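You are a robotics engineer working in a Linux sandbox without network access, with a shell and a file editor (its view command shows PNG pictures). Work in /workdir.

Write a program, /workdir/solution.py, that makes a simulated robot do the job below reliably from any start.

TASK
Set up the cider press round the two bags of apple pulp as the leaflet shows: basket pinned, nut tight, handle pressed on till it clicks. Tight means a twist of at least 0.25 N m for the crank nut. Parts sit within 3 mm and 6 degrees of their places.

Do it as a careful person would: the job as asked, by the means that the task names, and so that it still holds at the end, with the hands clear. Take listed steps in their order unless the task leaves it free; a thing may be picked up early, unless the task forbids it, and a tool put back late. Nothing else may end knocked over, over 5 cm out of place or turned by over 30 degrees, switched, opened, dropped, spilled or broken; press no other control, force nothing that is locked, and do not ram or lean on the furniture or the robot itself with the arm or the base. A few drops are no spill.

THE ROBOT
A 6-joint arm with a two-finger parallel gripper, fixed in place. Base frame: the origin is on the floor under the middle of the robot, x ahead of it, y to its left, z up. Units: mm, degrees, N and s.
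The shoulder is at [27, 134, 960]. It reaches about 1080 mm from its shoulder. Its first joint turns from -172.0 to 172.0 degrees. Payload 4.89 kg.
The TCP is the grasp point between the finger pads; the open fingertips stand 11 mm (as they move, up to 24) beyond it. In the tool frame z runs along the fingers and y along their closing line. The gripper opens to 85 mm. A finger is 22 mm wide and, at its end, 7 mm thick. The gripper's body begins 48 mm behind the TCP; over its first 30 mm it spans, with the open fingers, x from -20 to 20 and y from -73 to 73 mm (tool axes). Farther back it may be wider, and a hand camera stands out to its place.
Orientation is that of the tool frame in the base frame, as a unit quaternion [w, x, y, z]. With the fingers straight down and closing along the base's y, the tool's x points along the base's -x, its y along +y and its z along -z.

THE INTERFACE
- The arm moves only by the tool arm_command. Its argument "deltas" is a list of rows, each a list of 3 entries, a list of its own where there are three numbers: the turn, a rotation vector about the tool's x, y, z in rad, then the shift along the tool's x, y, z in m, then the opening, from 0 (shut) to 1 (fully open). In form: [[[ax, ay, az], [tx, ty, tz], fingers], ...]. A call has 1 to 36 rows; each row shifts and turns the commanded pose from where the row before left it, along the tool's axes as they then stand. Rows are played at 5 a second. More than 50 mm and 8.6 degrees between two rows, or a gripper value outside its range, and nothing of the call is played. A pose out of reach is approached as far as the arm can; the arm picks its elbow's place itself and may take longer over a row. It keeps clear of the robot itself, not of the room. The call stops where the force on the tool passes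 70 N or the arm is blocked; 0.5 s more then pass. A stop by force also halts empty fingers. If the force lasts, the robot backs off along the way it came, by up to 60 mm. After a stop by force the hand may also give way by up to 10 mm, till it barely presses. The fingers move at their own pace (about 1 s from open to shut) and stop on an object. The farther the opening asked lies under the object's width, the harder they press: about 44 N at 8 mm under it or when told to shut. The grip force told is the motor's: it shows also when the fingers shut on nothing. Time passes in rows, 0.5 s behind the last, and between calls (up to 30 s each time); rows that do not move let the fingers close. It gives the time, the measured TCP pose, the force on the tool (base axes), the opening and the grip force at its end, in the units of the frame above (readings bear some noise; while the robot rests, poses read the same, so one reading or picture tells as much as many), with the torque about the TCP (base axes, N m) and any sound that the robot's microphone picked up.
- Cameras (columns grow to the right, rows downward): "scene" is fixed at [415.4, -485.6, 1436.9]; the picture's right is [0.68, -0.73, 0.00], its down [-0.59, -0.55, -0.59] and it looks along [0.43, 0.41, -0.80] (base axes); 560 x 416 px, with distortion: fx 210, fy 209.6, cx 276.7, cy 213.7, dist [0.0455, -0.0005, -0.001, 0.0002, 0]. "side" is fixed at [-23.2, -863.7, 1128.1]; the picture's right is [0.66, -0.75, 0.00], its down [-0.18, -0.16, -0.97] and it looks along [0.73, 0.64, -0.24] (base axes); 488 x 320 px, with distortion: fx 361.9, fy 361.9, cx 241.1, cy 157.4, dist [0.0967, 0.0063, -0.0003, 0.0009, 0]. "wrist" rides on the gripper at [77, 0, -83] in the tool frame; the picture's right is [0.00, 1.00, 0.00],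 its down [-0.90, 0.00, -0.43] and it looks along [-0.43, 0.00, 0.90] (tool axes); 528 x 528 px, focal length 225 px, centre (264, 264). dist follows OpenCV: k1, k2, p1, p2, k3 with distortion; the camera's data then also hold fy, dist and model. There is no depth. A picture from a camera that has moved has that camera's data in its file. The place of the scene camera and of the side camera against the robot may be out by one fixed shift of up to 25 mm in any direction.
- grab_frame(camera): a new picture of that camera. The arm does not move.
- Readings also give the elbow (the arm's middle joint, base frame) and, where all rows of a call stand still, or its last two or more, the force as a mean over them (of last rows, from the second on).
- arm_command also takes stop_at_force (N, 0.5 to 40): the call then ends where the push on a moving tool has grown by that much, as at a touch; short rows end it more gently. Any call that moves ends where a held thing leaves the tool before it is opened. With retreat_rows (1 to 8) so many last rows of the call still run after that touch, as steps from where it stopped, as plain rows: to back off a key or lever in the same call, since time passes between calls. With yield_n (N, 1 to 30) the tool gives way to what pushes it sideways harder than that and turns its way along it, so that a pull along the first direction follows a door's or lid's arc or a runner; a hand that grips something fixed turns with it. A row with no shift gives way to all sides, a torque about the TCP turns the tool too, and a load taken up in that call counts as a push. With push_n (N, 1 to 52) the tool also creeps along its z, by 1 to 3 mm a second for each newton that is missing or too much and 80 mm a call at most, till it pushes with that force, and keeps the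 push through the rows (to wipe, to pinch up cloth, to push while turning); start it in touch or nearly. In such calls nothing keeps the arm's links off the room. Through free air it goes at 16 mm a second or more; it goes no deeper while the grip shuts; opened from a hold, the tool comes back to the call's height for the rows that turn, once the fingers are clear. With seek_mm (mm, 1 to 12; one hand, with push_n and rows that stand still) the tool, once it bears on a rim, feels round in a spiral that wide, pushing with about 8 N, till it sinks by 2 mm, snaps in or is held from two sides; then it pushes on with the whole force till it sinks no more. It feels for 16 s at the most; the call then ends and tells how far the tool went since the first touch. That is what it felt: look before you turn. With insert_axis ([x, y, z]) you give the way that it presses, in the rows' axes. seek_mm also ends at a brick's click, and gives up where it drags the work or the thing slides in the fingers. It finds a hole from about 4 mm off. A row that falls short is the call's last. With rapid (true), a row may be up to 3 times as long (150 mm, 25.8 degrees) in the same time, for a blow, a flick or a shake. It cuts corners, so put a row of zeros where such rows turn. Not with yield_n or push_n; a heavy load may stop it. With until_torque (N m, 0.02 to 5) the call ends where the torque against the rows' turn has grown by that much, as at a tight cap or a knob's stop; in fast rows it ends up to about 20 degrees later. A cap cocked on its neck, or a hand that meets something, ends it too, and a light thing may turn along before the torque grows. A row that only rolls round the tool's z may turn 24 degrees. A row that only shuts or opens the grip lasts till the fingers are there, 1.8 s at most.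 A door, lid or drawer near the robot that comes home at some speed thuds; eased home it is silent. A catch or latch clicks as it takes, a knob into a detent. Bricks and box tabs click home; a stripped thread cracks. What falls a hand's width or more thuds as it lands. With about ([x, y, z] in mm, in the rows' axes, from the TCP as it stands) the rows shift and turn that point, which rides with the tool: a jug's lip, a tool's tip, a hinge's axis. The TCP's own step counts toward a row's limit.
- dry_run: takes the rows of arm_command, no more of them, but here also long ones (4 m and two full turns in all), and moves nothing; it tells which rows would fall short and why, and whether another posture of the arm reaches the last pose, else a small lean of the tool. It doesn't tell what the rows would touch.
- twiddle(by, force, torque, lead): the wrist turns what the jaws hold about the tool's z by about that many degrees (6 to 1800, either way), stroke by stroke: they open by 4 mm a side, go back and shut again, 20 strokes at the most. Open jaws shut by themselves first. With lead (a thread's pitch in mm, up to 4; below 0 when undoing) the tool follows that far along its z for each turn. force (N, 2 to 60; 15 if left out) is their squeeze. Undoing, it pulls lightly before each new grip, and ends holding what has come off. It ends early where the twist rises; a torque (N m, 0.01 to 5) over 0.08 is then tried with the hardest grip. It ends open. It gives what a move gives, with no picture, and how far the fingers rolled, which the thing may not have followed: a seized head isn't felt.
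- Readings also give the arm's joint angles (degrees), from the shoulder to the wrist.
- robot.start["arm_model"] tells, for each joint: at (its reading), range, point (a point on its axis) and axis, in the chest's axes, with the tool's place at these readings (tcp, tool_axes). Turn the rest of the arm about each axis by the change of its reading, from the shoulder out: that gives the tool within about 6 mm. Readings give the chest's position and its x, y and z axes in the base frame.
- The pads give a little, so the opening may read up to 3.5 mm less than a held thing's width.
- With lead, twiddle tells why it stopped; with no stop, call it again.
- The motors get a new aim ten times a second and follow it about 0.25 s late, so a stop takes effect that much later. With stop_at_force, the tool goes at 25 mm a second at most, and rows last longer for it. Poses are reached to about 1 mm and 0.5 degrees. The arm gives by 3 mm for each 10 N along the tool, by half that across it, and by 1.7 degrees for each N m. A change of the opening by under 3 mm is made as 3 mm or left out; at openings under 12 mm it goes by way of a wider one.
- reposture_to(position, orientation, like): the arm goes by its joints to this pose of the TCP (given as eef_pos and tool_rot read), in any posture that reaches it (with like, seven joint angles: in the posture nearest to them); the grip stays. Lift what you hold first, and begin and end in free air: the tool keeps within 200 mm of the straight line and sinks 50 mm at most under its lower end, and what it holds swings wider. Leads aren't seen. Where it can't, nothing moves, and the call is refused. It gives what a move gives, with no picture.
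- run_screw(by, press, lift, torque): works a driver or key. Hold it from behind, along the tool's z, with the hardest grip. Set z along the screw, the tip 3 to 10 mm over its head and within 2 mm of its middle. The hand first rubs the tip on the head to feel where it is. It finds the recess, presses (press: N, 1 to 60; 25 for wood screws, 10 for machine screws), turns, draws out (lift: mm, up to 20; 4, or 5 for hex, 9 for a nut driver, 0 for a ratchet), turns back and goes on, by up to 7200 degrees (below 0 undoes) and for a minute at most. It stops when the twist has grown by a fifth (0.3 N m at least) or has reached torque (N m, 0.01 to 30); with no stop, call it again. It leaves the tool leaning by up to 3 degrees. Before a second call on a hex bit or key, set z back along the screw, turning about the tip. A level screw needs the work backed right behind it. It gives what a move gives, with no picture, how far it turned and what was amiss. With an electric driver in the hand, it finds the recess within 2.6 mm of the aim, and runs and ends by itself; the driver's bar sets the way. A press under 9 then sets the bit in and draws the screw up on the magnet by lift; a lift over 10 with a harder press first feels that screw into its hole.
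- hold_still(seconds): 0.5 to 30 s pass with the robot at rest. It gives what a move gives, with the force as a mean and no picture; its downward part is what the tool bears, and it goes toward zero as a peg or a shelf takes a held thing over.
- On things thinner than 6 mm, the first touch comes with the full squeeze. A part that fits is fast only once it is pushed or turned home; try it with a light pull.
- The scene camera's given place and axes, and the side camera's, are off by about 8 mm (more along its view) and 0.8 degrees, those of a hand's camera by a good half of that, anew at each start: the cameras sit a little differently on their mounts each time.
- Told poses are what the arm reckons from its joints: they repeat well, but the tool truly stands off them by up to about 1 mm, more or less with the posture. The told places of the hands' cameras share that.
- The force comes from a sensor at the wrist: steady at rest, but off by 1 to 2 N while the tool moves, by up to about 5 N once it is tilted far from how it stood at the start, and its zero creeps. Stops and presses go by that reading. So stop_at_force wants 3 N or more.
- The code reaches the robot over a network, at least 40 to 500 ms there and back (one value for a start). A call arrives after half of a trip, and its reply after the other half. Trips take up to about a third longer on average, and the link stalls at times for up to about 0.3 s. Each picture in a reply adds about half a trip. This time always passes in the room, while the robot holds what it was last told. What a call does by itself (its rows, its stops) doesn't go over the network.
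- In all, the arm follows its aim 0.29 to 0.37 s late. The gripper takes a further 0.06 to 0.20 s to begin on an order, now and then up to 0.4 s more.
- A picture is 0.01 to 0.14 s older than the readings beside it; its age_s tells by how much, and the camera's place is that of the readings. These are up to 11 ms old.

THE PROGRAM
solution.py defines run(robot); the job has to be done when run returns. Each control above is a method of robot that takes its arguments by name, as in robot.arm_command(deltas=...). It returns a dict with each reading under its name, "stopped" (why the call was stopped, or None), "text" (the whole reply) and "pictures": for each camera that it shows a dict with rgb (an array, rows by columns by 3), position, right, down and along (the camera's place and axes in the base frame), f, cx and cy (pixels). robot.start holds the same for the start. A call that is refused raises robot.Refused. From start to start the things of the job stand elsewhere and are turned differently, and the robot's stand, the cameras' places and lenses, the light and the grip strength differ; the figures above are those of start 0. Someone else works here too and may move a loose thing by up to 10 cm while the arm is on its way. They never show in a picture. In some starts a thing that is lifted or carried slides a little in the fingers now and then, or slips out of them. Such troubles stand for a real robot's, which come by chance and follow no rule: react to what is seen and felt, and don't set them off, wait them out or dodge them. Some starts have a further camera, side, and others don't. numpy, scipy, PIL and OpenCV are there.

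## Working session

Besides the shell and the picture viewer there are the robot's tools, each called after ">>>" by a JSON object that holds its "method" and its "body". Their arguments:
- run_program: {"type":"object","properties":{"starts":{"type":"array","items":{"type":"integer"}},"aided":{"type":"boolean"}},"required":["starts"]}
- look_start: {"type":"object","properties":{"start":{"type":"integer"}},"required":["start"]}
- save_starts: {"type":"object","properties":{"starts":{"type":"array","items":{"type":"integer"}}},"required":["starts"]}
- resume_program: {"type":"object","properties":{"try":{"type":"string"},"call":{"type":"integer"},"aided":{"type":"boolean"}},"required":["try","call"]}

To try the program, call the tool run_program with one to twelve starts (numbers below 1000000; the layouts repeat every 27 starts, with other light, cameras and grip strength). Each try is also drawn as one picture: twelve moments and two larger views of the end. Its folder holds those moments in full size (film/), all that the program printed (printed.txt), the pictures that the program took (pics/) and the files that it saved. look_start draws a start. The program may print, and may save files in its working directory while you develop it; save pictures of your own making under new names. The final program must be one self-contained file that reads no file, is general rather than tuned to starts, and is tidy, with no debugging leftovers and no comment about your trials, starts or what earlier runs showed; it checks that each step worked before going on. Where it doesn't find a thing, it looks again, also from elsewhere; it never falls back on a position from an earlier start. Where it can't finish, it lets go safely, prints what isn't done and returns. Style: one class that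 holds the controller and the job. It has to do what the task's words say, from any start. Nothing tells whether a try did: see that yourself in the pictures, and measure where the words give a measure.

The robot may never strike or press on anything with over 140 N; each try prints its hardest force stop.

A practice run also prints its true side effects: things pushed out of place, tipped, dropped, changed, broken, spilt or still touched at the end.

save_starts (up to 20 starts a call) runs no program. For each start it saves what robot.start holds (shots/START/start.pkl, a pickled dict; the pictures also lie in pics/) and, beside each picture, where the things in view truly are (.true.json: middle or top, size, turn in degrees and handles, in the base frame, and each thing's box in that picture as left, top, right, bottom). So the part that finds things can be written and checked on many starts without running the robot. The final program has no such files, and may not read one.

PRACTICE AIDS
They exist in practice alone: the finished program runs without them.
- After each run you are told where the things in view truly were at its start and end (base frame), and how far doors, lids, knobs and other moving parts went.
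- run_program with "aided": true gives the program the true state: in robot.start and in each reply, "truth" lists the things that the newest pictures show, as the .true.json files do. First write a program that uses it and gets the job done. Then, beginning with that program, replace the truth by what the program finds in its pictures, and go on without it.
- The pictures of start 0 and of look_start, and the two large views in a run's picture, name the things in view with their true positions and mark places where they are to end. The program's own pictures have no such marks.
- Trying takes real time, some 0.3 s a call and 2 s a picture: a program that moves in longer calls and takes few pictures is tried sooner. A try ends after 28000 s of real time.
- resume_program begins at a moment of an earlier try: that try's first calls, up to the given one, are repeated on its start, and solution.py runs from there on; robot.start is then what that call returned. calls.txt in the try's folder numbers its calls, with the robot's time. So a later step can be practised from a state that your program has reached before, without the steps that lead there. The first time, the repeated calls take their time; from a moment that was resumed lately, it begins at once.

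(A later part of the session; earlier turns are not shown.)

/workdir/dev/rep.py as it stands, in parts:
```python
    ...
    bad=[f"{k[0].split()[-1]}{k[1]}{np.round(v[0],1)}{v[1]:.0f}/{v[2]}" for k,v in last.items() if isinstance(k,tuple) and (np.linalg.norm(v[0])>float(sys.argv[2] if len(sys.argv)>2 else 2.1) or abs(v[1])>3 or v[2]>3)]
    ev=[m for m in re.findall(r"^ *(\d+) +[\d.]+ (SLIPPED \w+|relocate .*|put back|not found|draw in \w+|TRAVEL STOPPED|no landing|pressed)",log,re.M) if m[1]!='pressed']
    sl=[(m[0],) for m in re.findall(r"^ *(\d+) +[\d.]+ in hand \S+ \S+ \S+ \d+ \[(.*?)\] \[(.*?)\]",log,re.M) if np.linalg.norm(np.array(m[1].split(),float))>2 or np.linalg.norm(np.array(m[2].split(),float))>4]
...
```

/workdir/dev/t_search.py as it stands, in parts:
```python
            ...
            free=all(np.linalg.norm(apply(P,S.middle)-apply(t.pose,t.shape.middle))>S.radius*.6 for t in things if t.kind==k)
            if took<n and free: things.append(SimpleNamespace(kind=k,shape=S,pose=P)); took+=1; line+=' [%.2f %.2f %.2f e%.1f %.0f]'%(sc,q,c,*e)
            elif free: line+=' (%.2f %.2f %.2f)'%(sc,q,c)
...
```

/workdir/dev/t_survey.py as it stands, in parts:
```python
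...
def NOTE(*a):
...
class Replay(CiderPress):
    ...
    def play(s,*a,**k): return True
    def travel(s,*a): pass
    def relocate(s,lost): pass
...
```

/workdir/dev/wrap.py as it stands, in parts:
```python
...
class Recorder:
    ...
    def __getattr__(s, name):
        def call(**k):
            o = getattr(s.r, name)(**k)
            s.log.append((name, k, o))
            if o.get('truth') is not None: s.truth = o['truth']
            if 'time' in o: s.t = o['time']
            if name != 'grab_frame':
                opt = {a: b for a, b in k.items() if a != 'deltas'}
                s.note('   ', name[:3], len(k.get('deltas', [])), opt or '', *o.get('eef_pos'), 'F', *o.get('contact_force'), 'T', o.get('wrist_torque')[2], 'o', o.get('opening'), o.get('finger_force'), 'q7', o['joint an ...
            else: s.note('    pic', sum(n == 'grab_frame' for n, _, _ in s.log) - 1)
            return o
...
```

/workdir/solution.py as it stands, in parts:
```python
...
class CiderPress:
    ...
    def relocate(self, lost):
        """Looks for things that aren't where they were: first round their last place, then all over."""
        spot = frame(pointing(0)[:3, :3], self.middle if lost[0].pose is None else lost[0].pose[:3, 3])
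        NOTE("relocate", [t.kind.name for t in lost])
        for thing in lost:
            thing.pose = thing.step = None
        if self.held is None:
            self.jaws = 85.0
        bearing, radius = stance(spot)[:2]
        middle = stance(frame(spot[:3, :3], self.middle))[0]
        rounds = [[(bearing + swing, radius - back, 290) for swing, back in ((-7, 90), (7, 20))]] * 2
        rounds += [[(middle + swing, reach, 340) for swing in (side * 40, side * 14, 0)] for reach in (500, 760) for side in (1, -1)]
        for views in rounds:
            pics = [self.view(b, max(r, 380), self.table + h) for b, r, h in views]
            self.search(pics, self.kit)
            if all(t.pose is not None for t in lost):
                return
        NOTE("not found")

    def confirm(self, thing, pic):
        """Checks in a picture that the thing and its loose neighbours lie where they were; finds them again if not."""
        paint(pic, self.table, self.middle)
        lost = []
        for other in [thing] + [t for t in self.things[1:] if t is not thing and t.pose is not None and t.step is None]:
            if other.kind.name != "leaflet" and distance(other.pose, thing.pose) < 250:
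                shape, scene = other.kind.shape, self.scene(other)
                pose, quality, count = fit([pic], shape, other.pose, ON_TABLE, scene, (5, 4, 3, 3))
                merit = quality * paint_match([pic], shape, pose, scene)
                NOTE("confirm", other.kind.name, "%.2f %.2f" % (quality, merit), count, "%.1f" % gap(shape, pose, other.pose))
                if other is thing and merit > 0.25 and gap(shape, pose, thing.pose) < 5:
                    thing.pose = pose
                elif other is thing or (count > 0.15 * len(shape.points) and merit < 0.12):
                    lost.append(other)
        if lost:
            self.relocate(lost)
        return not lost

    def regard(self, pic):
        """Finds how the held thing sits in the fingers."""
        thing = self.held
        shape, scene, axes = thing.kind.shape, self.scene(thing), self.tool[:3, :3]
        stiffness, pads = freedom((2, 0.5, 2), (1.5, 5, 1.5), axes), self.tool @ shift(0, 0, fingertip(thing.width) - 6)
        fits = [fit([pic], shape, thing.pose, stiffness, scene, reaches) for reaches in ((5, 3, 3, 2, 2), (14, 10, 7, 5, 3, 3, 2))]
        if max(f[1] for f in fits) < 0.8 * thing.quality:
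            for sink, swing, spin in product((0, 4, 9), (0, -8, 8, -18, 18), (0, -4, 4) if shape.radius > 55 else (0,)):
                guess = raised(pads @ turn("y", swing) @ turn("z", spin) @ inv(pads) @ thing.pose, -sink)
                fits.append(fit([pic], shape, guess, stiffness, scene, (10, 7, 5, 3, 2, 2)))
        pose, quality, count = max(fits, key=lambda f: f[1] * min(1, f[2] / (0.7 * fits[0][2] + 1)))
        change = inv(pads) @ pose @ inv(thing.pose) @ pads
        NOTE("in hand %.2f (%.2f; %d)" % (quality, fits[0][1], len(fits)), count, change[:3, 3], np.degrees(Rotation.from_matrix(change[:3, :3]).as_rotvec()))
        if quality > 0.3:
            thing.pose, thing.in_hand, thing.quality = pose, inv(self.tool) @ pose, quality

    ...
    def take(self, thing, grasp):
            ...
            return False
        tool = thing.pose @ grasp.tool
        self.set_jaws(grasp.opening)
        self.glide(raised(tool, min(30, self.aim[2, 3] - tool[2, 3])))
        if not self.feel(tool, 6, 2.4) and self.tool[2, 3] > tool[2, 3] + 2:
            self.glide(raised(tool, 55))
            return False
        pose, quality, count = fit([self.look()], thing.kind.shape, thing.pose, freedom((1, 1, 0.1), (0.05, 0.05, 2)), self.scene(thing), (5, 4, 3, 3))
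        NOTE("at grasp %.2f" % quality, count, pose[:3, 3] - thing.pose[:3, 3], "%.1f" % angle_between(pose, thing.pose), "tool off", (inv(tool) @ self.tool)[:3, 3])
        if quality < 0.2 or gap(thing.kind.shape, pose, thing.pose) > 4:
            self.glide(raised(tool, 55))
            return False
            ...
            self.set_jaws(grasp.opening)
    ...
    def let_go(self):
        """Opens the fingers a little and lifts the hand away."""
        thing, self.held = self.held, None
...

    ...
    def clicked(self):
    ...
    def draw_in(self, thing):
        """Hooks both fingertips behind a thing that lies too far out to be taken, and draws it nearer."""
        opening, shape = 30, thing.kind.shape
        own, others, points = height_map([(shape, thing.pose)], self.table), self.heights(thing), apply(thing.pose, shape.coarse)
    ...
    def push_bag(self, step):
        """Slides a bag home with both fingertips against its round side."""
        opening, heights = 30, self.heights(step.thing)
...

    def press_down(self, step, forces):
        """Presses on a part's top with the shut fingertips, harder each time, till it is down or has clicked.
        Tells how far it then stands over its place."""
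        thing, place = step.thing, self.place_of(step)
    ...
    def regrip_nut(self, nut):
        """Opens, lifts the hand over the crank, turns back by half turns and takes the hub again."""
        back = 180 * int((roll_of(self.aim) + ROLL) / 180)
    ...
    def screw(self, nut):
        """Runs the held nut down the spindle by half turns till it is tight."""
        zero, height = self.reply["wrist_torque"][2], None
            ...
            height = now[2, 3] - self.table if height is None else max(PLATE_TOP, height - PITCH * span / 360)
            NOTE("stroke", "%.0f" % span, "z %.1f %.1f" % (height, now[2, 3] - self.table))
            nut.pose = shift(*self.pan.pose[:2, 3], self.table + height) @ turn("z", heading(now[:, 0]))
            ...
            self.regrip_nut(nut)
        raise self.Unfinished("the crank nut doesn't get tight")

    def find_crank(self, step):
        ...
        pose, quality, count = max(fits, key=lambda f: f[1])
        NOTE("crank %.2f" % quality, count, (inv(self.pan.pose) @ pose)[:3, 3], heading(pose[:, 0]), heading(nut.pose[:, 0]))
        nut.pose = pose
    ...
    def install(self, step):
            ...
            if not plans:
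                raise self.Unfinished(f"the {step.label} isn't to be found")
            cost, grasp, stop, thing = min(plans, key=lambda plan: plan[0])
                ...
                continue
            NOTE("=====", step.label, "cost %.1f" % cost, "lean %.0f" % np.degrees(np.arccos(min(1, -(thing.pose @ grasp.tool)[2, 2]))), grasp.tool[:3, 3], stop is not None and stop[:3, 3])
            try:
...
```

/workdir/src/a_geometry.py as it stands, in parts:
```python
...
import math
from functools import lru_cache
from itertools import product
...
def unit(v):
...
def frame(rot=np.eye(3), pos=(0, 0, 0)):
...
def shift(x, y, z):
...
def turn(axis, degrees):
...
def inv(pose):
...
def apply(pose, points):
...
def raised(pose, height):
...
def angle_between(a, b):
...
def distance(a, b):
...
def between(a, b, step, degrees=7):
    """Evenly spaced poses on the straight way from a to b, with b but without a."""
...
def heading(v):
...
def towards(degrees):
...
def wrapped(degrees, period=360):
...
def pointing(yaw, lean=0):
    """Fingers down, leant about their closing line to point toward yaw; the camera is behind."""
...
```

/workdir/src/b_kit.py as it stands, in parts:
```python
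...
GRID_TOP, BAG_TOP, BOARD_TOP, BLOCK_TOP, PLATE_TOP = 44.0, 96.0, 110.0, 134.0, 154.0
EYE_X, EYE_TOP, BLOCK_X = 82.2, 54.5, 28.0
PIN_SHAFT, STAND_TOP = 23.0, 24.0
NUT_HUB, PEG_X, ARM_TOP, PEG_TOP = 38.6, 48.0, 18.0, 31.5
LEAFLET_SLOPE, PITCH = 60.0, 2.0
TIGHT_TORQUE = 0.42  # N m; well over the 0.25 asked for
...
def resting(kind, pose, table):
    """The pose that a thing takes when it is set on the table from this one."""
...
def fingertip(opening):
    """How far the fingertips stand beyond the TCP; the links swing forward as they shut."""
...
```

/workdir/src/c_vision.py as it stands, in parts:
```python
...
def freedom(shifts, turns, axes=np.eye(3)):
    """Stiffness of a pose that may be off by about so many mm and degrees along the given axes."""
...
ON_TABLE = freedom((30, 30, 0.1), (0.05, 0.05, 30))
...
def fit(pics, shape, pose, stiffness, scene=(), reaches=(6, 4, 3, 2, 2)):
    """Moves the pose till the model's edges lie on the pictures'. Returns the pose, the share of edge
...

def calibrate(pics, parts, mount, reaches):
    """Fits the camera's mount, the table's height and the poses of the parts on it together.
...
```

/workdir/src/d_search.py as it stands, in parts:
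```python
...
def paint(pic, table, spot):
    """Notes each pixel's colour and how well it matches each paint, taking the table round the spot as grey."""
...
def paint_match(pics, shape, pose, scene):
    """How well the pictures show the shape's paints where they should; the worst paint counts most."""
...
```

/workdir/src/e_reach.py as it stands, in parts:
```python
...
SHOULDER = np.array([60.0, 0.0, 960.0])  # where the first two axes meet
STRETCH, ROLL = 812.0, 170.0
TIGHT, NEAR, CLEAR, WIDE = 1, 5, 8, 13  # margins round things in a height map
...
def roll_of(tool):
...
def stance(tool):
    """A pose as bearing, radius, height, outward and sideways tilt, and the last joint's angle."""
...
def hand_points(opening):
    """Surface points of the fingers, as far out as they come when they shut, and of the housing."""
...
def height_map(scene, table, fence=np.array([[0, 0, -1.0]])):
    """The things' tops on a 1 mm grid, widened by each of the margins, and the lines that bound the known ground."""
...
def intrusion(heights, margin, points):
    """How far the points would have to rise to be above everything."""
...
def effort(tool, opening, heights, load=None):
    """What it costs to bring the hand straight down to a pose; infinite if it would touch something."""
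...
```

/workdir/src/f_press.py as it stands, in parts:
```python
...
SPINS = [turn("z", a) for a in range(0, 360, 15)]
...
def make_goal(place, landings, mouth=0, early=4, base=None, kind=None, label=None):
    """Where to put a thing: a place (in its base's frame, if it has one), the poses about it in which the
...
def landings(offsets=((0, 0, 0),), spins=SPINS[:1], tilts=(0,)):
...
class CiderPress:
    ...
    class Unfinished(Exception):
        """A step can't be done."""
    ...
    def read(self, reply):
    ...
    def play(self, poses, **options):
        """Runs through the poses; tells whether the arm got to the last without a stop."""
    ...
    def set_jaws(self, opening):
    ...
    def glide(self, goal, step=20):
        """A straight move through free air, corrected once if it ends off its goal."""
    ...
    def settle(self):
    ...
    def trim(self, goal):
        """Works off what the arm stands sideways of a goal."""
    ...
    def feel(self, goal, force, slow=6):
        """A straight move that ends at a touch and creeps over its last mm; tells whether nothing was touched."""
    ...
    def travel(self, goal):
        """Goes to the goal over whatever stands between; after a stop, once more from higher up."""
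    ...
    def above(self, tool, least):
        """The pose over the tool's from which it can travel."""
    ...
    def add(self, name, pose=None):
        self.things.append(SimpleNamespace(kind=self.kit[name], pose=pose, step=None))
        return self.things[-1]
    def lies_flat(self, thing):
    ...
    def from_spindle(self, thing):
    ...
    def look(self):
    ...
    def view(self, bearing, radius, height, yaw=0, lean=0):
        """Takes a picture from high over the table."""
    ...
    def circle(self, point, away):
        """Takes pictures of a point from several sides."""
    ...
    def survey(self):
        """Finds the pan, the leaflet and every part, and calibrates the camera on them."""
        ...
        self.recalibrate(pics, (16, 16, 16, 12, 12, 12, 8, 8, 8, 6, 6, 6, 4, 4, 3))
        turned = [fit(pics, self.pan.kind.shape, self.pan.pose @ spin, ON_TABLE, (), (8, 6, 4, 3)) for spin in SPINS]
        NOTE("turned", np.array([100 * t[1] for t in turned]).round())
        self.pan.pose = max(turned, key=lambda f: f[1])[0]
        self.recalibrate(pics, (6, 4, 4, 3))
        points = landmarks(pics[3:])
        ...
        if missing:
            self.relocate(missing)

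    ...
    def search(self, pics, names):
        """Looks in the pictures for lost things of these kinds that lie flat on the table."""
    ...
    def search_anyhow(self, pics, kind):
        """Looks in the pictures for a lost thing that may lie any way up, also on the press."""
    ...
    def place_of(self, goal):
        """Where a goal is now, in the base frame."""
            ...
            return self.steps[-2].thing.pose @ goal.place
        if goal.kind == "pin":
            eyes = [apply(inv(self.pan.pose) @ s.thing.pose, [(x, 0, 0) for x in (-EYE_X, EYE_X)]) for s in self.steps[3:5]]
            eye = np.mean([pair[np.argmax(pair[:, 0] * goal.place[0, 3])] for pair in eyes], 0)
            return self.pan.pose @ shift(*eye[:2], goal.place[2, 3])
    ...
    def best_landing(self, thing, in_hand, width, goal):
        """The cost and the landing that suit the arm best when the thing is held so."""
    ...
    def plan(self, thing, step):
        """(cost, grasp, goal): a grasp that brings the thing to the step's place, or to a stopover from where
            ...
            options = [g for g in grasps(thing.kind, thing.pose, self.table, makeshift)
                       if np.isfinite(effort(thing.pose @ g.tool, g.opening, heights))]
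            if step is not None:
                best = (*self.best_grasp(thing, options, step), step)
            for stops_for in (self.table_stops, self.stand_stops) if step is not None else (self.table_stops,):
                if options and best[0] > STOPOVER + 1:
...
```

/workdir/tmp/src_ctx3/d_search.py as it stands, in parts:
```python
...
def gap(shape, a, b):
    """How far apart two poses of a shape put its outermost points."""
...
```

```bash
cd /workdir && grep -h " pan 0" runs/016*/log.txt | awk '{q=$4; n=$5; b=(n<40?"<40":n<100?"<100":">100"); c[b]++; if(!(b in m)||q<m[b])m[b]=q} END{for(b in c)print b,c[b],m[b]}'; python3 - <<'E'
def sub(f,a,b):
    s=open(f).read(); assert s.count(a)==1,(f,a[:60],s.count(a)); open(f,'w').write(s.replace(a,b))
f='/workdir/src/f_press.py'
sub(f,'''        if goal.kind == "pin":
            eyes = [apply(inv(self.pan.pose) @ s.thing.pose, [(x, 0, 0) for x in (-EYE_X, EYE_X)]) for s in self.steps[3:5]]
''','''        halves = [step.thing for step in self.steps[3:5] if step.thing is not None]
        if goal.kind == "pin" and halves:
            eyes = [apply(inv(self.pan.pose) @ half.pose, [(x, 0, 0) for x in (-EYE_X, EYE_X)]) for half in halves]
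''')
sub(f,'''        turned = [fit(pics, self.pan.kind.shape, self.pan.pose @ spin, ON_TABLE, (), (8, 6, 4, 3)) for spin in SPINS]
        NOTE("turned", np.array([100 * t[1] for t in turned]).round())
        self.pan.pose = max(turned, key=lambda f: f[1])[0]
''','''        self.refit_pan(pics, [self.pan.pose @ spin for spin in SPINS])
''')
sub(f,"pose=pose, step=None))","pose=pose, step=None, misses=[]))")
sub(f,'''                       if np.isfinite(effort(thing.pose @ g.tool, g.opening, heights))]
''','''                       if np.isfinite(effort(thing.pose @ g.tool, g.opening, heights))]
            for grasp, miss in product(options, thing.misses):
                grasp.cost += distance(grasp.tool, miss) < 8 and angle_between(grasp.tool, miss) < 18
''')
sub('/workdir/src/c_vision.py','''def calibrate(''','''def refit(pics, shape, pose, firm, loose, scene, guesses=()):
    """A fit close to the pose, or a wider one if that is clearly better; also tells whether it was."""
    close = fit(pics, shape, pose, firm, scene, (5, 3, 3, 2, 2))
    wide = max((fit(pics, shape, guess, loose, scene, (12, 9, 6, 4, 3, 2, 2)) for guess in [pose, *guesses]),
               key=lambda f: f[1] * min(1, f[2] / (0.7 * close[2] + 1)))
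    NOTE("refit %.2f %.2f" % (close[1], wide[1]), close[2], wide[2], "%.1f %.1f" % (gap(shape, close[0], pose), gap(shape, wide[0], pose)))
    return (*wide, True) if wide[1] > max(0.3, close[1] + 0.07) else (*close, False)


def calibrate(''')
E
cat > src/g_handle.py <<'E'

    # ------------------------------------------------------------ keeping track

    def unseat(self, thing):
        if thing.step is not None:
            thing.step.thing = thing.step = None

    def relocate(self, lost):
        """Looks for things that aren't where they were: first round their last place, then all over."""
        NOTE("relocate", [t.kind.name for t in lost])
        point = np.r_[(self.middle if lost[0].pose is None else lost[0].pose[:3, 3])[:2], self.table + 60]
        for thing in lost:
            self.unseat(thing)
            thing.pose = None
        self.jaws = 85.0
        for tries, pics in enumerate(self.search_views(point)):
            self.search(pics, self.kit)
            for thing in lost:
                if thing.pose is None and thing.kind.shape.palette is not None and tries and len(pics) > 1:
                    self.search_anyhow(pics, thing.kind)
            if not any(self.lost(thing.kind.name) for thing in lost):
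                NOTE("found", [(tries, apply(inv(self.pan.pose) @ t.pose, t.kind.shape.middle), t.pose[2, :3].round(2)) for t in lost])
                return
        NOTE("not found")

    def search_views(self, point):
        """Sets of pictures, each taken when the one before hasn't helped."""
        bearing, radius = stance(frame(pointing(0)[:3, :3], point))[:2]
        yield [self.view(bearing + swing, max(380, radius - back), self.table + 290) for swing, back in ((-7, 90), (7, 20))]
        yield self.circle(point, 360)
        yield self.circle(apply(self.pan.pose, (0, 0, 100)), 300)
        bearing = heading(self.middle - SHOULDER)
        for side in (1, -1):
            yield [self.view(bearing + side * swing, reach, self.table + 340, 0, lean)
                   for swing, reach, lean in ((0, 520, 0), (20, 520, 0), (42, 520, 0), (42, 760, 0), (24, 760, 10), (6, 760, 10))]

    def confirm(self, thing, pic):
        """Checks in a picture that the thing and its loose neighbours lie where they were; finds them again if not."""
        paint(pic, self.table, self.middle)
        lost = []
        for other in [thing] + [t for t in self.things[1:] if t is not thing and t.pose is not None and t.step is None]:
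            if other.kind.name != "leaflet" and distance(other.pose, thing.pose) < 250:
                shape, scene = other.kind.shape, self.scene(other)
                pose, quality, count = fit([pic], shape, other.pose, ON_TABLE, scene, (5, 4, 3, 3))
                merit = quality * paint_match([pic], shape, pose, scene)
                NOTE("confirm", other.kind.name, "%.2f %.2f" % (quality, merit), count, "%.1f" % gap(shape, pose, other.pose))
                if other is thing and merit > 0.2 and quality > 0.33 and gap(shape, pose, thing.pose) < 5:
                    thing.pose = pose
                elif other is thing or (count > 0.15 * len(shape.points) and merit < 0.12):
                    lost.append(other)
        if lost:
            self.relocate(lost)
        return not lost

    def regard(self, pic):
        """Finds how the held thing sits in the fingers; tells whether it has slid."""
        thing, axes = self.held, self.tool[:3, :3]
        shape, scene, before = thing.kind.shape, self.scene(thing), self.tool @ thing.gripped
        firm, loose = freedom((1, 0.4, 1), (0.7, 1, 0.7), axes), freedom((2, 0.5, 2), (1.5, 4, 1.5), axes)
        pads = self.tool @ shift(0, 0, fingertip(thing.width) - 6)
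        pose, quality, _, slid = refit([pic], shape, before, firm, loose, scene)
        if quality < 0.75 * thing.quality:
            ways = product((0, 4, 9), (0, -8, 8, -18, 18), (0, -4, 4) if shape.radius > 55 else (0,))
            guesses = [raised(pads @ turn("y", swing) @ turn("z", spin) @ inv(pads) @ before, -sink) for sink, swing, spin in ways]
            pose, quality, _, slid = refit([pic], shape, before, firm, loose, scene, guesses)
        change = inv(pads) @ pose @ inv(before) @ pads
        NOTE("in hand %.2f (%.2f; %d)" % (quality, thing.quality, slid), _, change[:3, 3], np.degrees(Rotation.from_matrix(change[:3, :3]).as_rotvec()))
        if quality < 0.3:
            return False
        thing.pose, thing.in_hand, thing.quality = pose, inv(self.tool) @ pose, quality
        slid = distance(change, np.eye(4)) > 2.2 or angle_between(change, np.eye(4)) > 4
        if slid:
            thing.gripped = thing.in_hand
        return slid

    def follow(self, base, pics):
        """Refits the pan or a stand; tells whether it may still be there."""
        shape = base.kind.shape
        pose, quality, count = fit(pics, shape, base.pose, freedom((1, 1, 0.1), (0.05, 0.05, 1)), self.scene(base), (4, 3, 2, 2))
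        NOTE(base.kind.name, "%.2f" % quality, count, (inv(base.pose) @ pose)[:3, 3], "%.2f" % heading((inv(base.pose) @ pose)[:, 0]))
        if quality > 0.3 and count > 0.1 * len(shape.points):
            self.carry_along(base, pose)
        return quality > 0.2 or count < 40

    def refit_pan(self, pics, guesses):
        fits = [fit(pics, self.pan.kind.shape, guess, ON_TABLE, (), (10, 7, 5, 3)) for guess in guesses]
        NOTE("turned", np.array([100 * t[1] for t in fits[:24]]).round())
        self.carry_along(self.pan, max(fits, key=lambda f: f[1])[0])

    def carry_along(self, base, pose):
        """Notes a new pose of the pan or a stand; the parts on the pan go with it."""
        before, base.pose = base.pose, shift(*pose[:2, 3], self.table) @ turn("z", heading(pose[:, 0]))
        for thing in self.things:
            if base is self.pan and thing.step is not None and thing is not self.held:
                thing.pose = base.pose @ inv(before) @ thing.pose

    def misfit(self, step):
        """A step's part's offset from its place, and the angle by which it is turned or tilted."""
        off, shape = inv(self.place_of(step)) @ step.thing.pose, step.thing.kind.shape
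        spin = 0 if shape.round or step.kind == "nut" else wrapped(heading(off[:, 0]), 180 if step.kind == "block" else 360)
        return apply(off, shape.middle) - shape.middle, max(abs(spin), np.degrees(np.arccos(min(1, off[2, 2]))))

    def inspect(self, step):
        """Refits a part that has been let go at its place; gives the fit's merit."""
        thing, pic = step.thing, self.look()
        self.follow(self.pan, [pic])
        paint(pic, self.table, self.middle)
        shape, scene = thing.kind.shape, self.scene(thing)
        guess = shift(*thing.pose[:2, 3], self.place_of(step)[2, 3]) @ turn("z", heading(thing.pose[:, 0]))
        stiffness = freedom((0.7, 0.7, 4) if step.kind in ("pin", "handle") else (2, 2, 0.5), (1, 1, 3))
        thing.pose, quality, count, _ = refit([pic], shape, guess, stiffness, stiffness, scene)
        merit = quality * paint_match([pic], shape, thing.pose, scene)
        NOTE("misfit", step.label, "%.2f %.2f" % (quality, merit), count, *self.misfit(step))
        return merit if count > 20 else 0.2

    def audit(self):
        """Looks at the press from several sides. A part that has left its place is loose again."""
        NOTE("audit")
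        self.jaws = 85.0
        pics = self.circle(apply(self.pan.pose, (0, 0, 90)), 280)
        if not self.follow(self.pan, pics):
            self.refit_pan(pics[:2], [shift(x, y, 0) @ self.pan.pose for x, y in product(range(-108, 109, 18), repeat=2)])
            self.refit_pan(pics, [self.pan.pose @ spin for spin in SPINS[:3] + SPINS[-2:]])
        firm, loose, lost = freedom((1, 1, 0.3), (0.3, 0.3, 1)), freedom((4, 4, 2), (3, 3, 8)), []
        for step in [s for s in self.steps[:-2] if s.thing is not None]:
            thing = step.thing
            pose, quality, count, _ = refit(pics, thing.kind.shape, thing.pose, firm, loose, self.scene(thing))
            if count > 0.3 * len(thing.kind.shape.points):
                thing.pose = pose if quality > 0.35 else thing.pose
                offset, angle = self.misfit(step)
                NOTE("audited", step.label, "%.2f %.2f" % (quality, count / len(thing.kind.shape.points)), offset, "%.1f" % angle)
                if quality < 0.22:
                    lost.append(thing)
                elif np.linalg.norm(offset) > 2.8 or angle > 5.5:
                    NOTE("AMISS", step.label)
                    self.unseat(thing)
        if lost:
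            self.relocate(lost)

    # ------------------------------------------------------------ handling

    def take(self, thing, grasp):
        """Shuts the fingers on a thing; tells whether they hold it."""
        self.jaws = 85.0
        self.travel(self.above(thing.pose @ grasp.tool, 55))
        if not self.confirm(thing, self.look()):
            return False
        tool, shape = thing.pose @ grasp.tool, thing.kind.shape
        self.set_jaws(grasp.opening)
        self.glide(raised(tool, min(30, self.aim[2, 3] - tool[2, 3])))
        if self.feel(tool, 6, 2.4) or self.tool[2, 3] < tool[2, 3] + 2:
            pose, quality, count = fit([self.look()], shape, thing.pose, freedom((1, 1, 0.1), (0.05, 0.05, 2)), self.scene(thing), (5, 4, 3, 3))
            NOTE("at grasp %.2f" % quality, count, pose[:3, 3] - thing.pose[:3, 3], "%.1f" % angle_between(pose, thing.pose), "tool off", (inv(tool) @ self.tool)[:3, 3])
            if quality > 0.2 and gap(shape, pose, thing.pose) < 4:
                self.set_jaws(grasp.width - (4 if thing.kind.name == "bag" else 9))
                NOTE("width", grasp.width, self.reply["opening"])
                if abs(self.reply["opening"] - grasp.width) < 3:
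                    self.unseat(thing)
                    centring = shift(0, -(inv(self.tool) @ pose @ grasp.tool)[1, 3], 0)
                    thing.in_hand = thing.gripped = centring @ inv(self.tool) @ pose
                    self.held, thing.pose, thing.planned, thing.width, thing.quality = thing, pose, inv(grasp.tool), grasp.width, quality
                    return True
                self.set_jaws(grasp.opening)
        NOTE("MISSED")
        thing.misses.append(grasp.tool)
        self.glide(self.above(tool, 55))
        return False

    def lift(self):
        """Lifts the held thing clear; tells whether it is still held well enough to be carried."""
        thing = self.held
        pads, before = shift(0, 0, fingertip(thing.width) - 6), thing.in_hand
        self.glide(self.above(self.aim, 15), 8)
        self.regard(self.look())
        slid = inv(pads) @ thing.in_hand @ inv(before) @ pads
        return distance(slid, np.eye(4)) < (2.2 if thing.kind.name == "pin" else 3.5) and angle_between(slid, np.eye(4)) < 9

    def approach(self, goal):
        """Carries the held thing over its goal; gives the landing chosen, or None if there is none."""
        thing = self.held
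        landing = self.best_landing(thing, thing.in_hand, thing.width, goal)[1]
        if landing is None and gap(thing.kind.shape, thing.in_hand, thing.planned) < 3:
            landing = self.best_landing(thing, thing.planned, thing.width, goal)[1]
        NOTE("no landing") if landing is None else NOTE("landing", landing[:3, 3], "%.0f" % np.degrees(np.arccos(min(1, landing[2, 2]))))
        if landing is not None:
            self.travel(self.above(self.place_of(goal) @ landing @ inv(thing.in_hand), max(3, goal.mouth + 5 - landing[2, 3])))
        return landing

    def bring(self, goal):
        """Carries the held thing to its goal and lowers it in; tells whether it got down."""
        thing, base, landing = self.held, self.pan if goal.kind else goal.base, self.approach(goal)
        offsets = [(0, 0)] * 2 + [r * towards(a + 45 * k)[:2] for k, r in enumerate((1.3, 2.4)) for a in (0, 180, 90, 270)]
        for _ in range(16):
            if landing is None or not offsets:
                break
            pic = self.look()
            slid = self.regard(pic)
            if base is not None and not self.follow(base, [pic]):
                NOTE("BASE GONE")
                base.pose = base.pose if base is self.pan else None
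                break
            if slid and goal.mouth == PIN_SHAFT:
                break
            if slid:
                landing = self.approach(goal)
                continue
            tool = shift(*offsets[0], 0) @ self.place_of(goal) @ landing @ inv(thing.in_hand)
            height, low = self.aim[2, 3] - tool[2, 3], max(3, goal.mouth + 5 - landing[2, 3])
            self.glide(raised(tool, height))
            if height > low + 12 and self.feel(raised(tool, low), 6, 0):
                continue
            if height <= low + 12:
                self.feel(raised(tool, -0.7), 5, 4)
            NOTE("lowered", np.array(offsets[0]), self.tool[:3, 3] - tool[:3, 3])
            if self.tool[2, 3] < tool[2, 3] + goal.early:
                if goal.kind in ("board", "block"):
                    self.trim(tool)
                return True
            self.play(between(self.aim, raised(self.aim, 4), 2))
            offsets.pop(0)
        self.glide(self.above(self.aim, 5), 8)
        return False

    def let_go(self):
        """Opens the fingers a little and lifts the hand away."""
        thing, self.held = self.held, None
        thing.pose = self.tool @ thing.in_hand
        self.set_jaws(max(14, thing.width + 6))
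        self.glide(raised(self.aim, 20), 5)
        self.glide(self.above(self.aim, 25))
        self.set_jaws(85)

    def leave_at(self, stop):
        """Lets go of the held thing at a stopover, and notes how it then lies."""
        thing = self.held
        self.let_go()
        if stop.base is not None:
            thing.pose = shift(*stop.base.pose[:2, 3], self.place_of(stop)[2, 3]) @ turn("z", heading(thing.pose[:, 0]))
        elif stop.label == "tipped":
            self.relocate([thing])
        else:
            thing.pose = resting(thing.kind, thing.pose, self.table)

    def set_aside(self, *stops):
        """Puts the held thing on the table: at one of these stops if it can, else on a free spot."""
        thing = self.held
        for stops_for in (lambda _: stops, self.table_stops, self.tipping_stops):
            costed = [(self.best_landing(thing, thing.in_hand, thing.width, stop)[0], stop) for stop in stops_for(thing)]
            for cost, stop in sorted(costed, key=lambda c: c[0])[:2]:
                if np.isfinite(cost) and self.bring(stop):
                    self.leave_at(stop)
                    return
        raise self.Unfinished(f"there is no place to put the {thing.kind.name} down")

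    def draw_in(self, thing):
        """Hooks both fingertips behind a thing that lies too far out to be taken, and draws it nearer.
        Tells whether there is a way to."""
        opening, shape = 30, thing.kind.shape
        own, others, points = height_map([(shape, thing.pose)], self.table), self.heights(thing), apply(thing.pose, shape.coarse)
        middle, fingers, best = apply(thing.pose, shape.middle), hand_points(opening)[0], (np.inf, None, None)
        bearing, radius = stance(frame(pointing(0)[:3, :3], middle))[:2]
        for yaw, lean in product(bearing + np.arange(-40, 41, 8), (15, 25, 35, 45, 55) if radius > 850 else ()):
            out, tool = towards(yaw), shift(*middle) @ pointing(yaw, lean)
            tool = raised(tool, self.table + 4 - apply(tool, fingers)[:, 2].min())
            while intrusion(own, NEAR, apply(tool, fingers)) > -0.3:
                tool = shift(*2 * out) @ tool
            length, wanted = 0, max(50, radius - 860)
            while (length < wanted and intrusion(others, CLEAR, points - (length + 10) * out + (0, 0, 1)) < 0
                   and cv2.pointPolygonTest(self.area, tuple((middle - (length + 10) * out)[:2]), True) > 0
                   and np.isfinite(effort(shift(*-(length + 10) * out) @ tool, opening, others))):
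                length += 10
            depth = np.ptp(points @ out)
            cost = effort(tool, opening, self.heights()) + max(0, wanted - length) / 15 + abs(yaw - bearing) / 30 + depth / 15
            if length >= 30 and cost < best[0]:
                best = (cost, tool, -length * out)
        _, tool, pull = best
        NOTE("draw in", thing.kind.name, _, pull)
        if tool is None:
            return False
        self.jaws = 85.0
        self.travel(self.above(tool, 55))
        if self.confirm(thing, self.look()):
            self.set_jaws(opening)
            if self.feel(tool, 6, 2.4):
                self.feel(shift(*pull) @ tool, 15, 0)
                thing.pose = shift(*self.tool[:2, 3] - tool[:2, 3], 0) @ thing.pose
                self.glide(shift(*-3 * unit(pull)) @ self.aim)
            self.glide(raised(self.aim, 55))
            self.relocate([thing])
        return True

    def push_bag(self, step):
        """Slides a bag home with both fingertips against its round side."""
        opening, heights, place = 30, self.heights(step.thing), self.place_of(step)
        back, options = shift(*place[:3, 1] * (self.misfit(step)[0][1] + 4)), []
        for side, lean in product((1, -1), (0, 10, 20, -10, -20)):
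            tool = place @ pointing(-90 * side, lean * side)
            edge = (-11 * side, 0, fingertip(opening) - (20 if lean < 0 else 0))
            tool[:3, 3] = apply(place, (0, 54.7, 22 if lean >= 0 else 48)) - tool[:3, :3] @ edge
            options.append((effort(tool, opening, heights) + effort(back @ tool, opening, heights) + (lean < 0), tool))
        cost, tool = min(options, key=lambda o: o[0])
        NOTE("push bag", cost)
        if np.isfinite(cost):
            self.jaws = opening
            self.travel(self.above(back @ tool, 35))
            if self.feel(back @ tool, 5, 0):
                self.feel(tool, 8, 20)
                self.glide(back @ tool, 4)
                step.thing.pose = place
            self.glide(self.above(back @ tool, 45))
            self.set_jaws(85)

    def press_down(self, step, forces):
        """Presses on a part's top with the shut fingertips, harder each time, till it is down or has clicked.
        Tells how far its top then stands over where it should."""
        thing, place = step.thing, self.place_of(step)
        top, heights = shift(*place[:2, 3], place[2, 3] + thing.kind.shape.vertices[:, 2].max()), self.heights(thing)
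        tools = [top @ pointing(yaw, lean) @ shift(11 * np.sign(lean), 0, -fingertip(0))
                 for yaw in range(0, 360, 15) for lean in (0, 10, -10, 20, -20)]
        tool = min(tools, key=lambda t: effort(raised(t, 1.5), 0, heights) + abs(roll_of(t) - roll_of(self.aim)) / 400 + 60 * (1 + t[2, 2]))
        self.jaws = 0.0
        self.travel(self.above(tool, 25))
        self.feel(raised(tool, -5), 4, 9)
        for force in forces:
            if self.clicks if step.kind == "handle" else self.tool[2, 3] < tool[2, 3] + 1.5:
                break
            if self.tool[2, 3] < tool[2, 3] - 3.5:
                break
            if force > 40:
                self.play([self.aim] * 10, push_n=force)
            else:
                self.feel(raised(tool, -0.7 * force), force, 40)
        proud = self.tool[2, 3] - tool[2, 3]
        NOTE("pressed", self.tool[:3, 3] - tool[:3, 3])
        self.aim = self.tool
        self.glide(self.above(tool, 45))
        self.set_jaws(85)
        thing.pose = shift(*place[:3, 3]) @ turn("z", heading(thing.pose[:, 0]))
        return proud

    def regrip_nut(self, nut):
        """Opens, lifts the hand over the crank, turns back by half turns and takes the hub again."""
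        back = 180 * int((roll_of(self.aim) + ROLL) / 180)
        nut.in_hand = turn("z", back) @ nut.in_hand
        low, self.held = nut.pose @ inv(nut.in_hand), None
        self.set_jaws(nut.width + 12)
        high = raised(low, 33)
        self.play(between(self.aim, high @ turn("z", back), 17) + [high @ turn("z", a) for a in range(back - 20, -1, -20)] + [high])
        self.settle()
        down = self.feel(low, 8, 0)
        if down:
            self.set_jaws(nut.width - 12)
        self.held = nut
        if not down or abs(self.reply["opening"] - nut.width) > 3:
            raise self.Slipped

    def screw(self, nut):
        """Runs the held nut down the spindle by half turns till it is tight."""
        zero, height = self.reply["wrist_torque"][2], None
        for _ in range(24):
            start, span = self.aim, max(5, ROLL - 25 - roll_of(self.aim))
            free = self.play([start @ turn("z", a) for a in np.linspace(0, span, math.ceil(span / 8.2) + 1)[1:]], push_n=5, until_torque=0.15)
            self.aim, now = self.tool, self.tool @ nut.in_hand
            height = now[2, 3] - self.table if height is None else max(PLATE_TOP, height - PITCH * span / 360)
            NOTE("stroke", "%.0f" % span, "z %.1f %.1f" % (height, now[2, 3] - self.table))
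            nut.pose = shift(*self.pan.pose[:2, 3], self.table + height) @ turn("z", heading(now[:, 0]))
            nut.in_hand = turn("z", heading(nut.in_hand[:, 0])) @ turn("x", 180) @ shift(0, 0, -fingertip(NUT_HUB) - 2)
            while not free and roll_of(self.aim) < ROLL:
                self.play([self.aim @ turn("z", 3)])
                if self.reply["wrist_torque"][2] - zero > TIGHT_TORQUE:
                    return
            self.regrip_nut(nut)
        raise self.Unfinished("the crank nut doesn't get tight")

    def find_crank(self, nut):
        """Finds which way the crank points; tells whether the nut is down on the thrust plate."""
        pic = self.look()
        self.follow(self.pan, [pic])
        seat, stiffness = shift(*self.pan.pose[:2, 3], self.table + PLATE_TOP), freedom((0.5, 0.5, 1), (0.05, 0.05, 10))
        fits = [fit([pic], nut.kind.shape, seat @ turn("z", heading(nut.pose[:, 0]) + a), stiffness, self.scene(nut), (8, 5, 4, 3, 2, 2))
                for a in range(-32, 33, 8)]
        pose, quality, count = max(fits, key=lambda f: f[1])
        NOTE("crank %.2f" % quality, count, (inv(self.pan.pose) @ pose)[:3, 3], heading(pose[:, 0]), heading(nut.pose[:, 0]))
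        nut.pose = pose
        return quality > 0.35 and abs(pose[2, 3] - seat[2, 3]) < 2.5

    # ------------------------------------------------------------ the job

    def finish(self, step, merit):
        """Nudges or presses home a part that lies at its place and was seen there with this merit.
        If it then isn't home, the step is open again."""
        thing = step.thing
        for _ in range(3):
            offset, angle = self.misfit(step)
            if step.kind == "bag" and merit > 0.1 and 1.5 < offset[1] < 17 and abs(offset[2]) < 3:
                self.push_bag(step)
                merit = self.inspect(step)
        offset, angle = self.misfit(step)
        if step.kind == "pin":
            there = home = merit > 0.4 and offset[2] < 1.5 or -2.5 < self.press_down(step, (5, 15, 30)) < 2
        elif step.kind == "handle":
            self.press_down(step, (20, 40, 52))
            there = home = self.clicks > 0
        else:
            there, home = merit > 0.1, np.linalg.norm(offset) < 2.1 and angle < 4.5
        if not there:
            self.relocate([thing])
        elif not home:
            NOTE("NOT HOME")
            self.unseat(thing)

    def on_axis(self, thing, step, play):
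        """Whether a thing stands upright within so many mm of the vertical through a step's place."""
        off = inv(self.place_of(step)) @ thing.pose
        return off[2, 2] > 0.98 and np.linalg.norm(off[:2, 3]) < play and -20 < off[2, 3] < 14

    def move(self, thing, grasp, goal):
        """Takes a thing and puts it at the goal, or else down on the table."""
        if not self.take(thing, grasp):
            return
        origin = [make_goal(resting(thing.kind, thing.pose, self.table), landings())] if self.lies_flat(thing) else []
        if not (goal.kind == "nut" and self.on_axis(thing, goal, 2.5)):
            if not self.lift() and origin:
                NOTE("put back")
                self.set_aside(*origin)
                return
            self.clicks = 0
            if not self.bring(goal):
                thing.misses.append(grasp.tool)
                at_press = self.from_spindle(thing) < 120
                self.set_aside(*origin)
                if at_press:
                    self.audit()
                return
        if goal.kind is None:
            self.leave_at(goal)
            return
        if goal.kind == "nut":
            self.screw(thing)
        goal.thing, thing.step = thing, goal
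        self.let_go()
        if goal.kind != "nut":
            self.finish(goal, self.inspect(goal))
        elif not self.find_crank(thing):
            self.relocate([thing])

    def recover(self, thing, step):
        """Finds a thing that has left the fingers, and sees what it did to the press."""
        self.held, thing.pose = None, self.tool @ thing.in_hand
        NOTE("SLIPPED", thing.kind.name, (inv(self.pan.pose) @ thing.pose)[:3, 3])
        near = self.from_spindle(thing) < 120 + thing.kind.shape.radius
        self.set_jaws(min(85, thing.width + 10))
        self.glide(self.above(self.aim, 40))
        self.relocate([thing])
        if thing.pose is not None and step is not None and step.kind != "nut":
            if self.on_axis(thing, step, 17 if step.kind == "bag" else 3):
                step.thing, thing.step = thing, step
                self.finish(step, 1)
        if near:
            self.audit()

    def shift_one(self, things, step):
        """Moves the handiest of the things toward the step's place, or with no step to the table."""
        plans = [(*self.plan(thing, step), thing) for thing in things]
        cost, grasp, goal, thing = min(plans, key=lambda plan: plan[0])
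        if grasp is not None:
            NOTE("=====", step and step.label, "cost %.1f" % cost, "lean %.0f" % np.degrees(np.arccos(min(1, -(thing.pose @ grasp.tool)[2, 2]))), "w", grasp.width, grasp.tool[:3, 3], goal is not step and (goal.label, self.place_of(goal)[:3, 3]))
            try:
                self.move(thing, grasp, goal)
            except self.Slipped:
                self.recover(thing, step)
            return
        seated = [s.thing for s in self.steps if s.thing is not None]
        if self.from_spindle(thing) < 95 and thing.step is None and 1 < len(seated) < len(self.steps) - 1:
            NOTE("STUCK", thing.kind.name)
            self.shift_one(seated[-1:], None)
        elif not self.draw_in(thing):
            raise self.Unfinished(f"the {thing.kind.name} can't be taken where it lies")

    def advance(self, step):
        """One move toward a step: takes off what covers its place, clears what has strayed onto the press,
        or brings its part."""
        later = self.steps[[s is step for s in self.steps].index(True):]
        covers = [s.thing for s in later if s.thing is not None and step.kind not in (s.kind, "pin")]
        if covers and covers[-1].kind.name in ("nut", "handle"):
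            raise self.Unfinished(f"the {step.label} has shifted under the tight nut")
        if self.lost(step.kind):
            self.relocate(self.lost(step.kind))
        loose = [t for t in self.things if t.step is None and t.pose is not None and t.kind.grips]
        strays = [t for t in loose if t.kind.name != step.kind and self.from_spindle(t) < 95]
        parts = [t for t in loose if t.kind.name == step.kind]
        if covers or strays:
            self.shift_one(covers[-1:] or strays, None)
        elif parts:
            self.shift_one([t for t in parts if not self.lies_flat(t)] or parts, step)
        else:
            raise self.Unfinished(f"the {step.label} isn't to be found")

    def assemble(self):
        """Works at the first open step till there is none left, also after a last look at the press."""
        moves = dict.fromkeys([step.label for step in self.steps], 0)
        while todo := [step for step in self.steps if step.thing is None]:
            moves[todo[0].label] += 1
            if moves[todo[0].label] > 14:
                raise self.Unfinished(f"the {todo[0].label} can't be got into place")
            self.advance(todo[0])
            if all(step.thing is not None for step in self.steps):
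                self.audit()

    def withdraw(self):
        """Puts down what the hand still holds, and takes the open hand up and away from the press."""
        with suppress(self.Unfinished, self.Slipped):
            if self.held is not None and self.from_spindle(self.held) > 15:
                self.set_aside()
        with suppress(self.Slipped):
            if self.held is not None:
                self.feel(raised(self.aim, -200), 5, 0)
                self.let_go()
        self.held, self.jaws = None, 85.0
        if self.pan is not None:
            self.glide(self.above(self.aim, 20))
            self.view(heading(self.middle - SHOULDER), 450, self.table + 350)

    def run(self):
        try:
            self.survey()
            self.assemble()
        except (self.Unfinished, self.robot.Refused) as trouble:
            print(f"Stopped: {trouble}.")
        self.withdraw()
        undone = [step.label for step in self.steps if step.thing is None]
        print("Not in place: " + ", ".join(undone) + "." if undone else "The press is set up: basket pinned, nut tight, handle clicked on.")
E
sed -i 's/^from functools import lru_cache/from contextlib import suppress\nfrom functools import lru_cache/' src/a_geometry.py
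export OMP_NUM_THREADS=1 OPENBLAS_NUM_THREADS=1; sed -i 's/    def travel(s,\*a): pass/    def travel(s,*a): pass\n    def circle(s,*a): return [s.look() for _ in range(4)]/' dev/t_survey.py
(V=1 python3 dev/t_survey.py 016_start{47,50,42,43,44,45} 2>&1 | grep -v "^refit" > tmp/o1 & V=1 python3 dev/t_survey.py 016_start{57,61,46,48,49,55} 2>&1 | grep -v "^refit" > tmp/o2; wait); cat tmp/o1 tmp/o2 | sed 's/\. */ /g' | cut -c1-150
```

```text
>100 297 0.35
<100 9 0.22
<40 10 0.00
turned [57 48 46 47 47 47 44 46 46 44 43 46 60 46 44 45 46 46 45 48 48 47 47 48 ]
016_start47 table 734 6 [] black half 1 06 red half 1 10 bag 1 23 32s
turned [54 42 39 40 41 41 40 41 42 41 41 42 51 43 43 44 44 44 42 43 42 41 40 42 ]
016_start50 table 735 1 [] red half 0 83 black half 0 92 pin 1 10 29s
turned [54 41 39 40 41 41 41 43 43 42 42 43 52 44 41 42 43 42 39 41 42 40 39 41 ]
016_start42 table 734 6 [] red half 0 87 black half 0 90 pin 0 98 27s
turned [64 50 47 48 50 50 49 50 51 50 50 51 62 51 49 50 51 50 48 50 50 48 46 49 ]
016_start43 table 734 4 [] red half 1 19 black half 1 26 handle 1 35 30s
turned [61 47 45 45 48 46 46 48 49 47 48 49 59 50 47 47 49 48 45 47 47 45 44 47 ]
016_start44 table 734 8 [] black half 1 07 red half 1 09 pin 1 20 30s
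turned [64 50 47 49 51 50 48 52 53 51 50 53 62 53 51 50 52 52 49 50 50 48 47 50 ]
016_start45 table 734 8 [] red half 0 92 handle 1 24 block 1 28 30s
turned [58 44 43 44 45 45 44 46 47 46 45 46 56 47 44 46 46 46 43 44 45 43 42 44 ]
016_start57 table 734 4 [] red half 1 03 black half 1 05 pin 1 09 29s
turned [65 52 50 52 54 55 52 56 55 51 50 51 58 49 48 49 51 49 48 50 51 48 48 52 ]
016_start61 table 735 0 [] grid 1 07 red half 1 21 bag 1 31 27s
turned [64 49 47 48 50 50 49 51 52 52 52 52 62 53 50 51 51 50 48 49 50 48 47 50 ]
016_start46 table 734 6 [] red half 0 94 black half 1 07 bag 1 27 31s
turned [56 44 41 42 44 43 43 45 46 44 44 46 55 46 44 44 46 45 42 44 44 42 41 43 ]
016_start48 table 734 5 [] red half 0 96 black half 1 02 pin 1 03 28s
turned [59 46 43 45 47 46 45 47 48 47 46 48 55 47 45 46 47 46 44 45 46 44 42 45 ]
016_start49 table 734 7 [] red half 1 10 black half 1 10 pin 1 24 28s
turned [61 48 45 47 48 48 47 49 49 48 48 50 59 50 48 48 49 49 46 48 48 46 45 47 ]
016_start55 table 734 7 [] red half 1 06 grid 1 09 black half 1 22 29s
```

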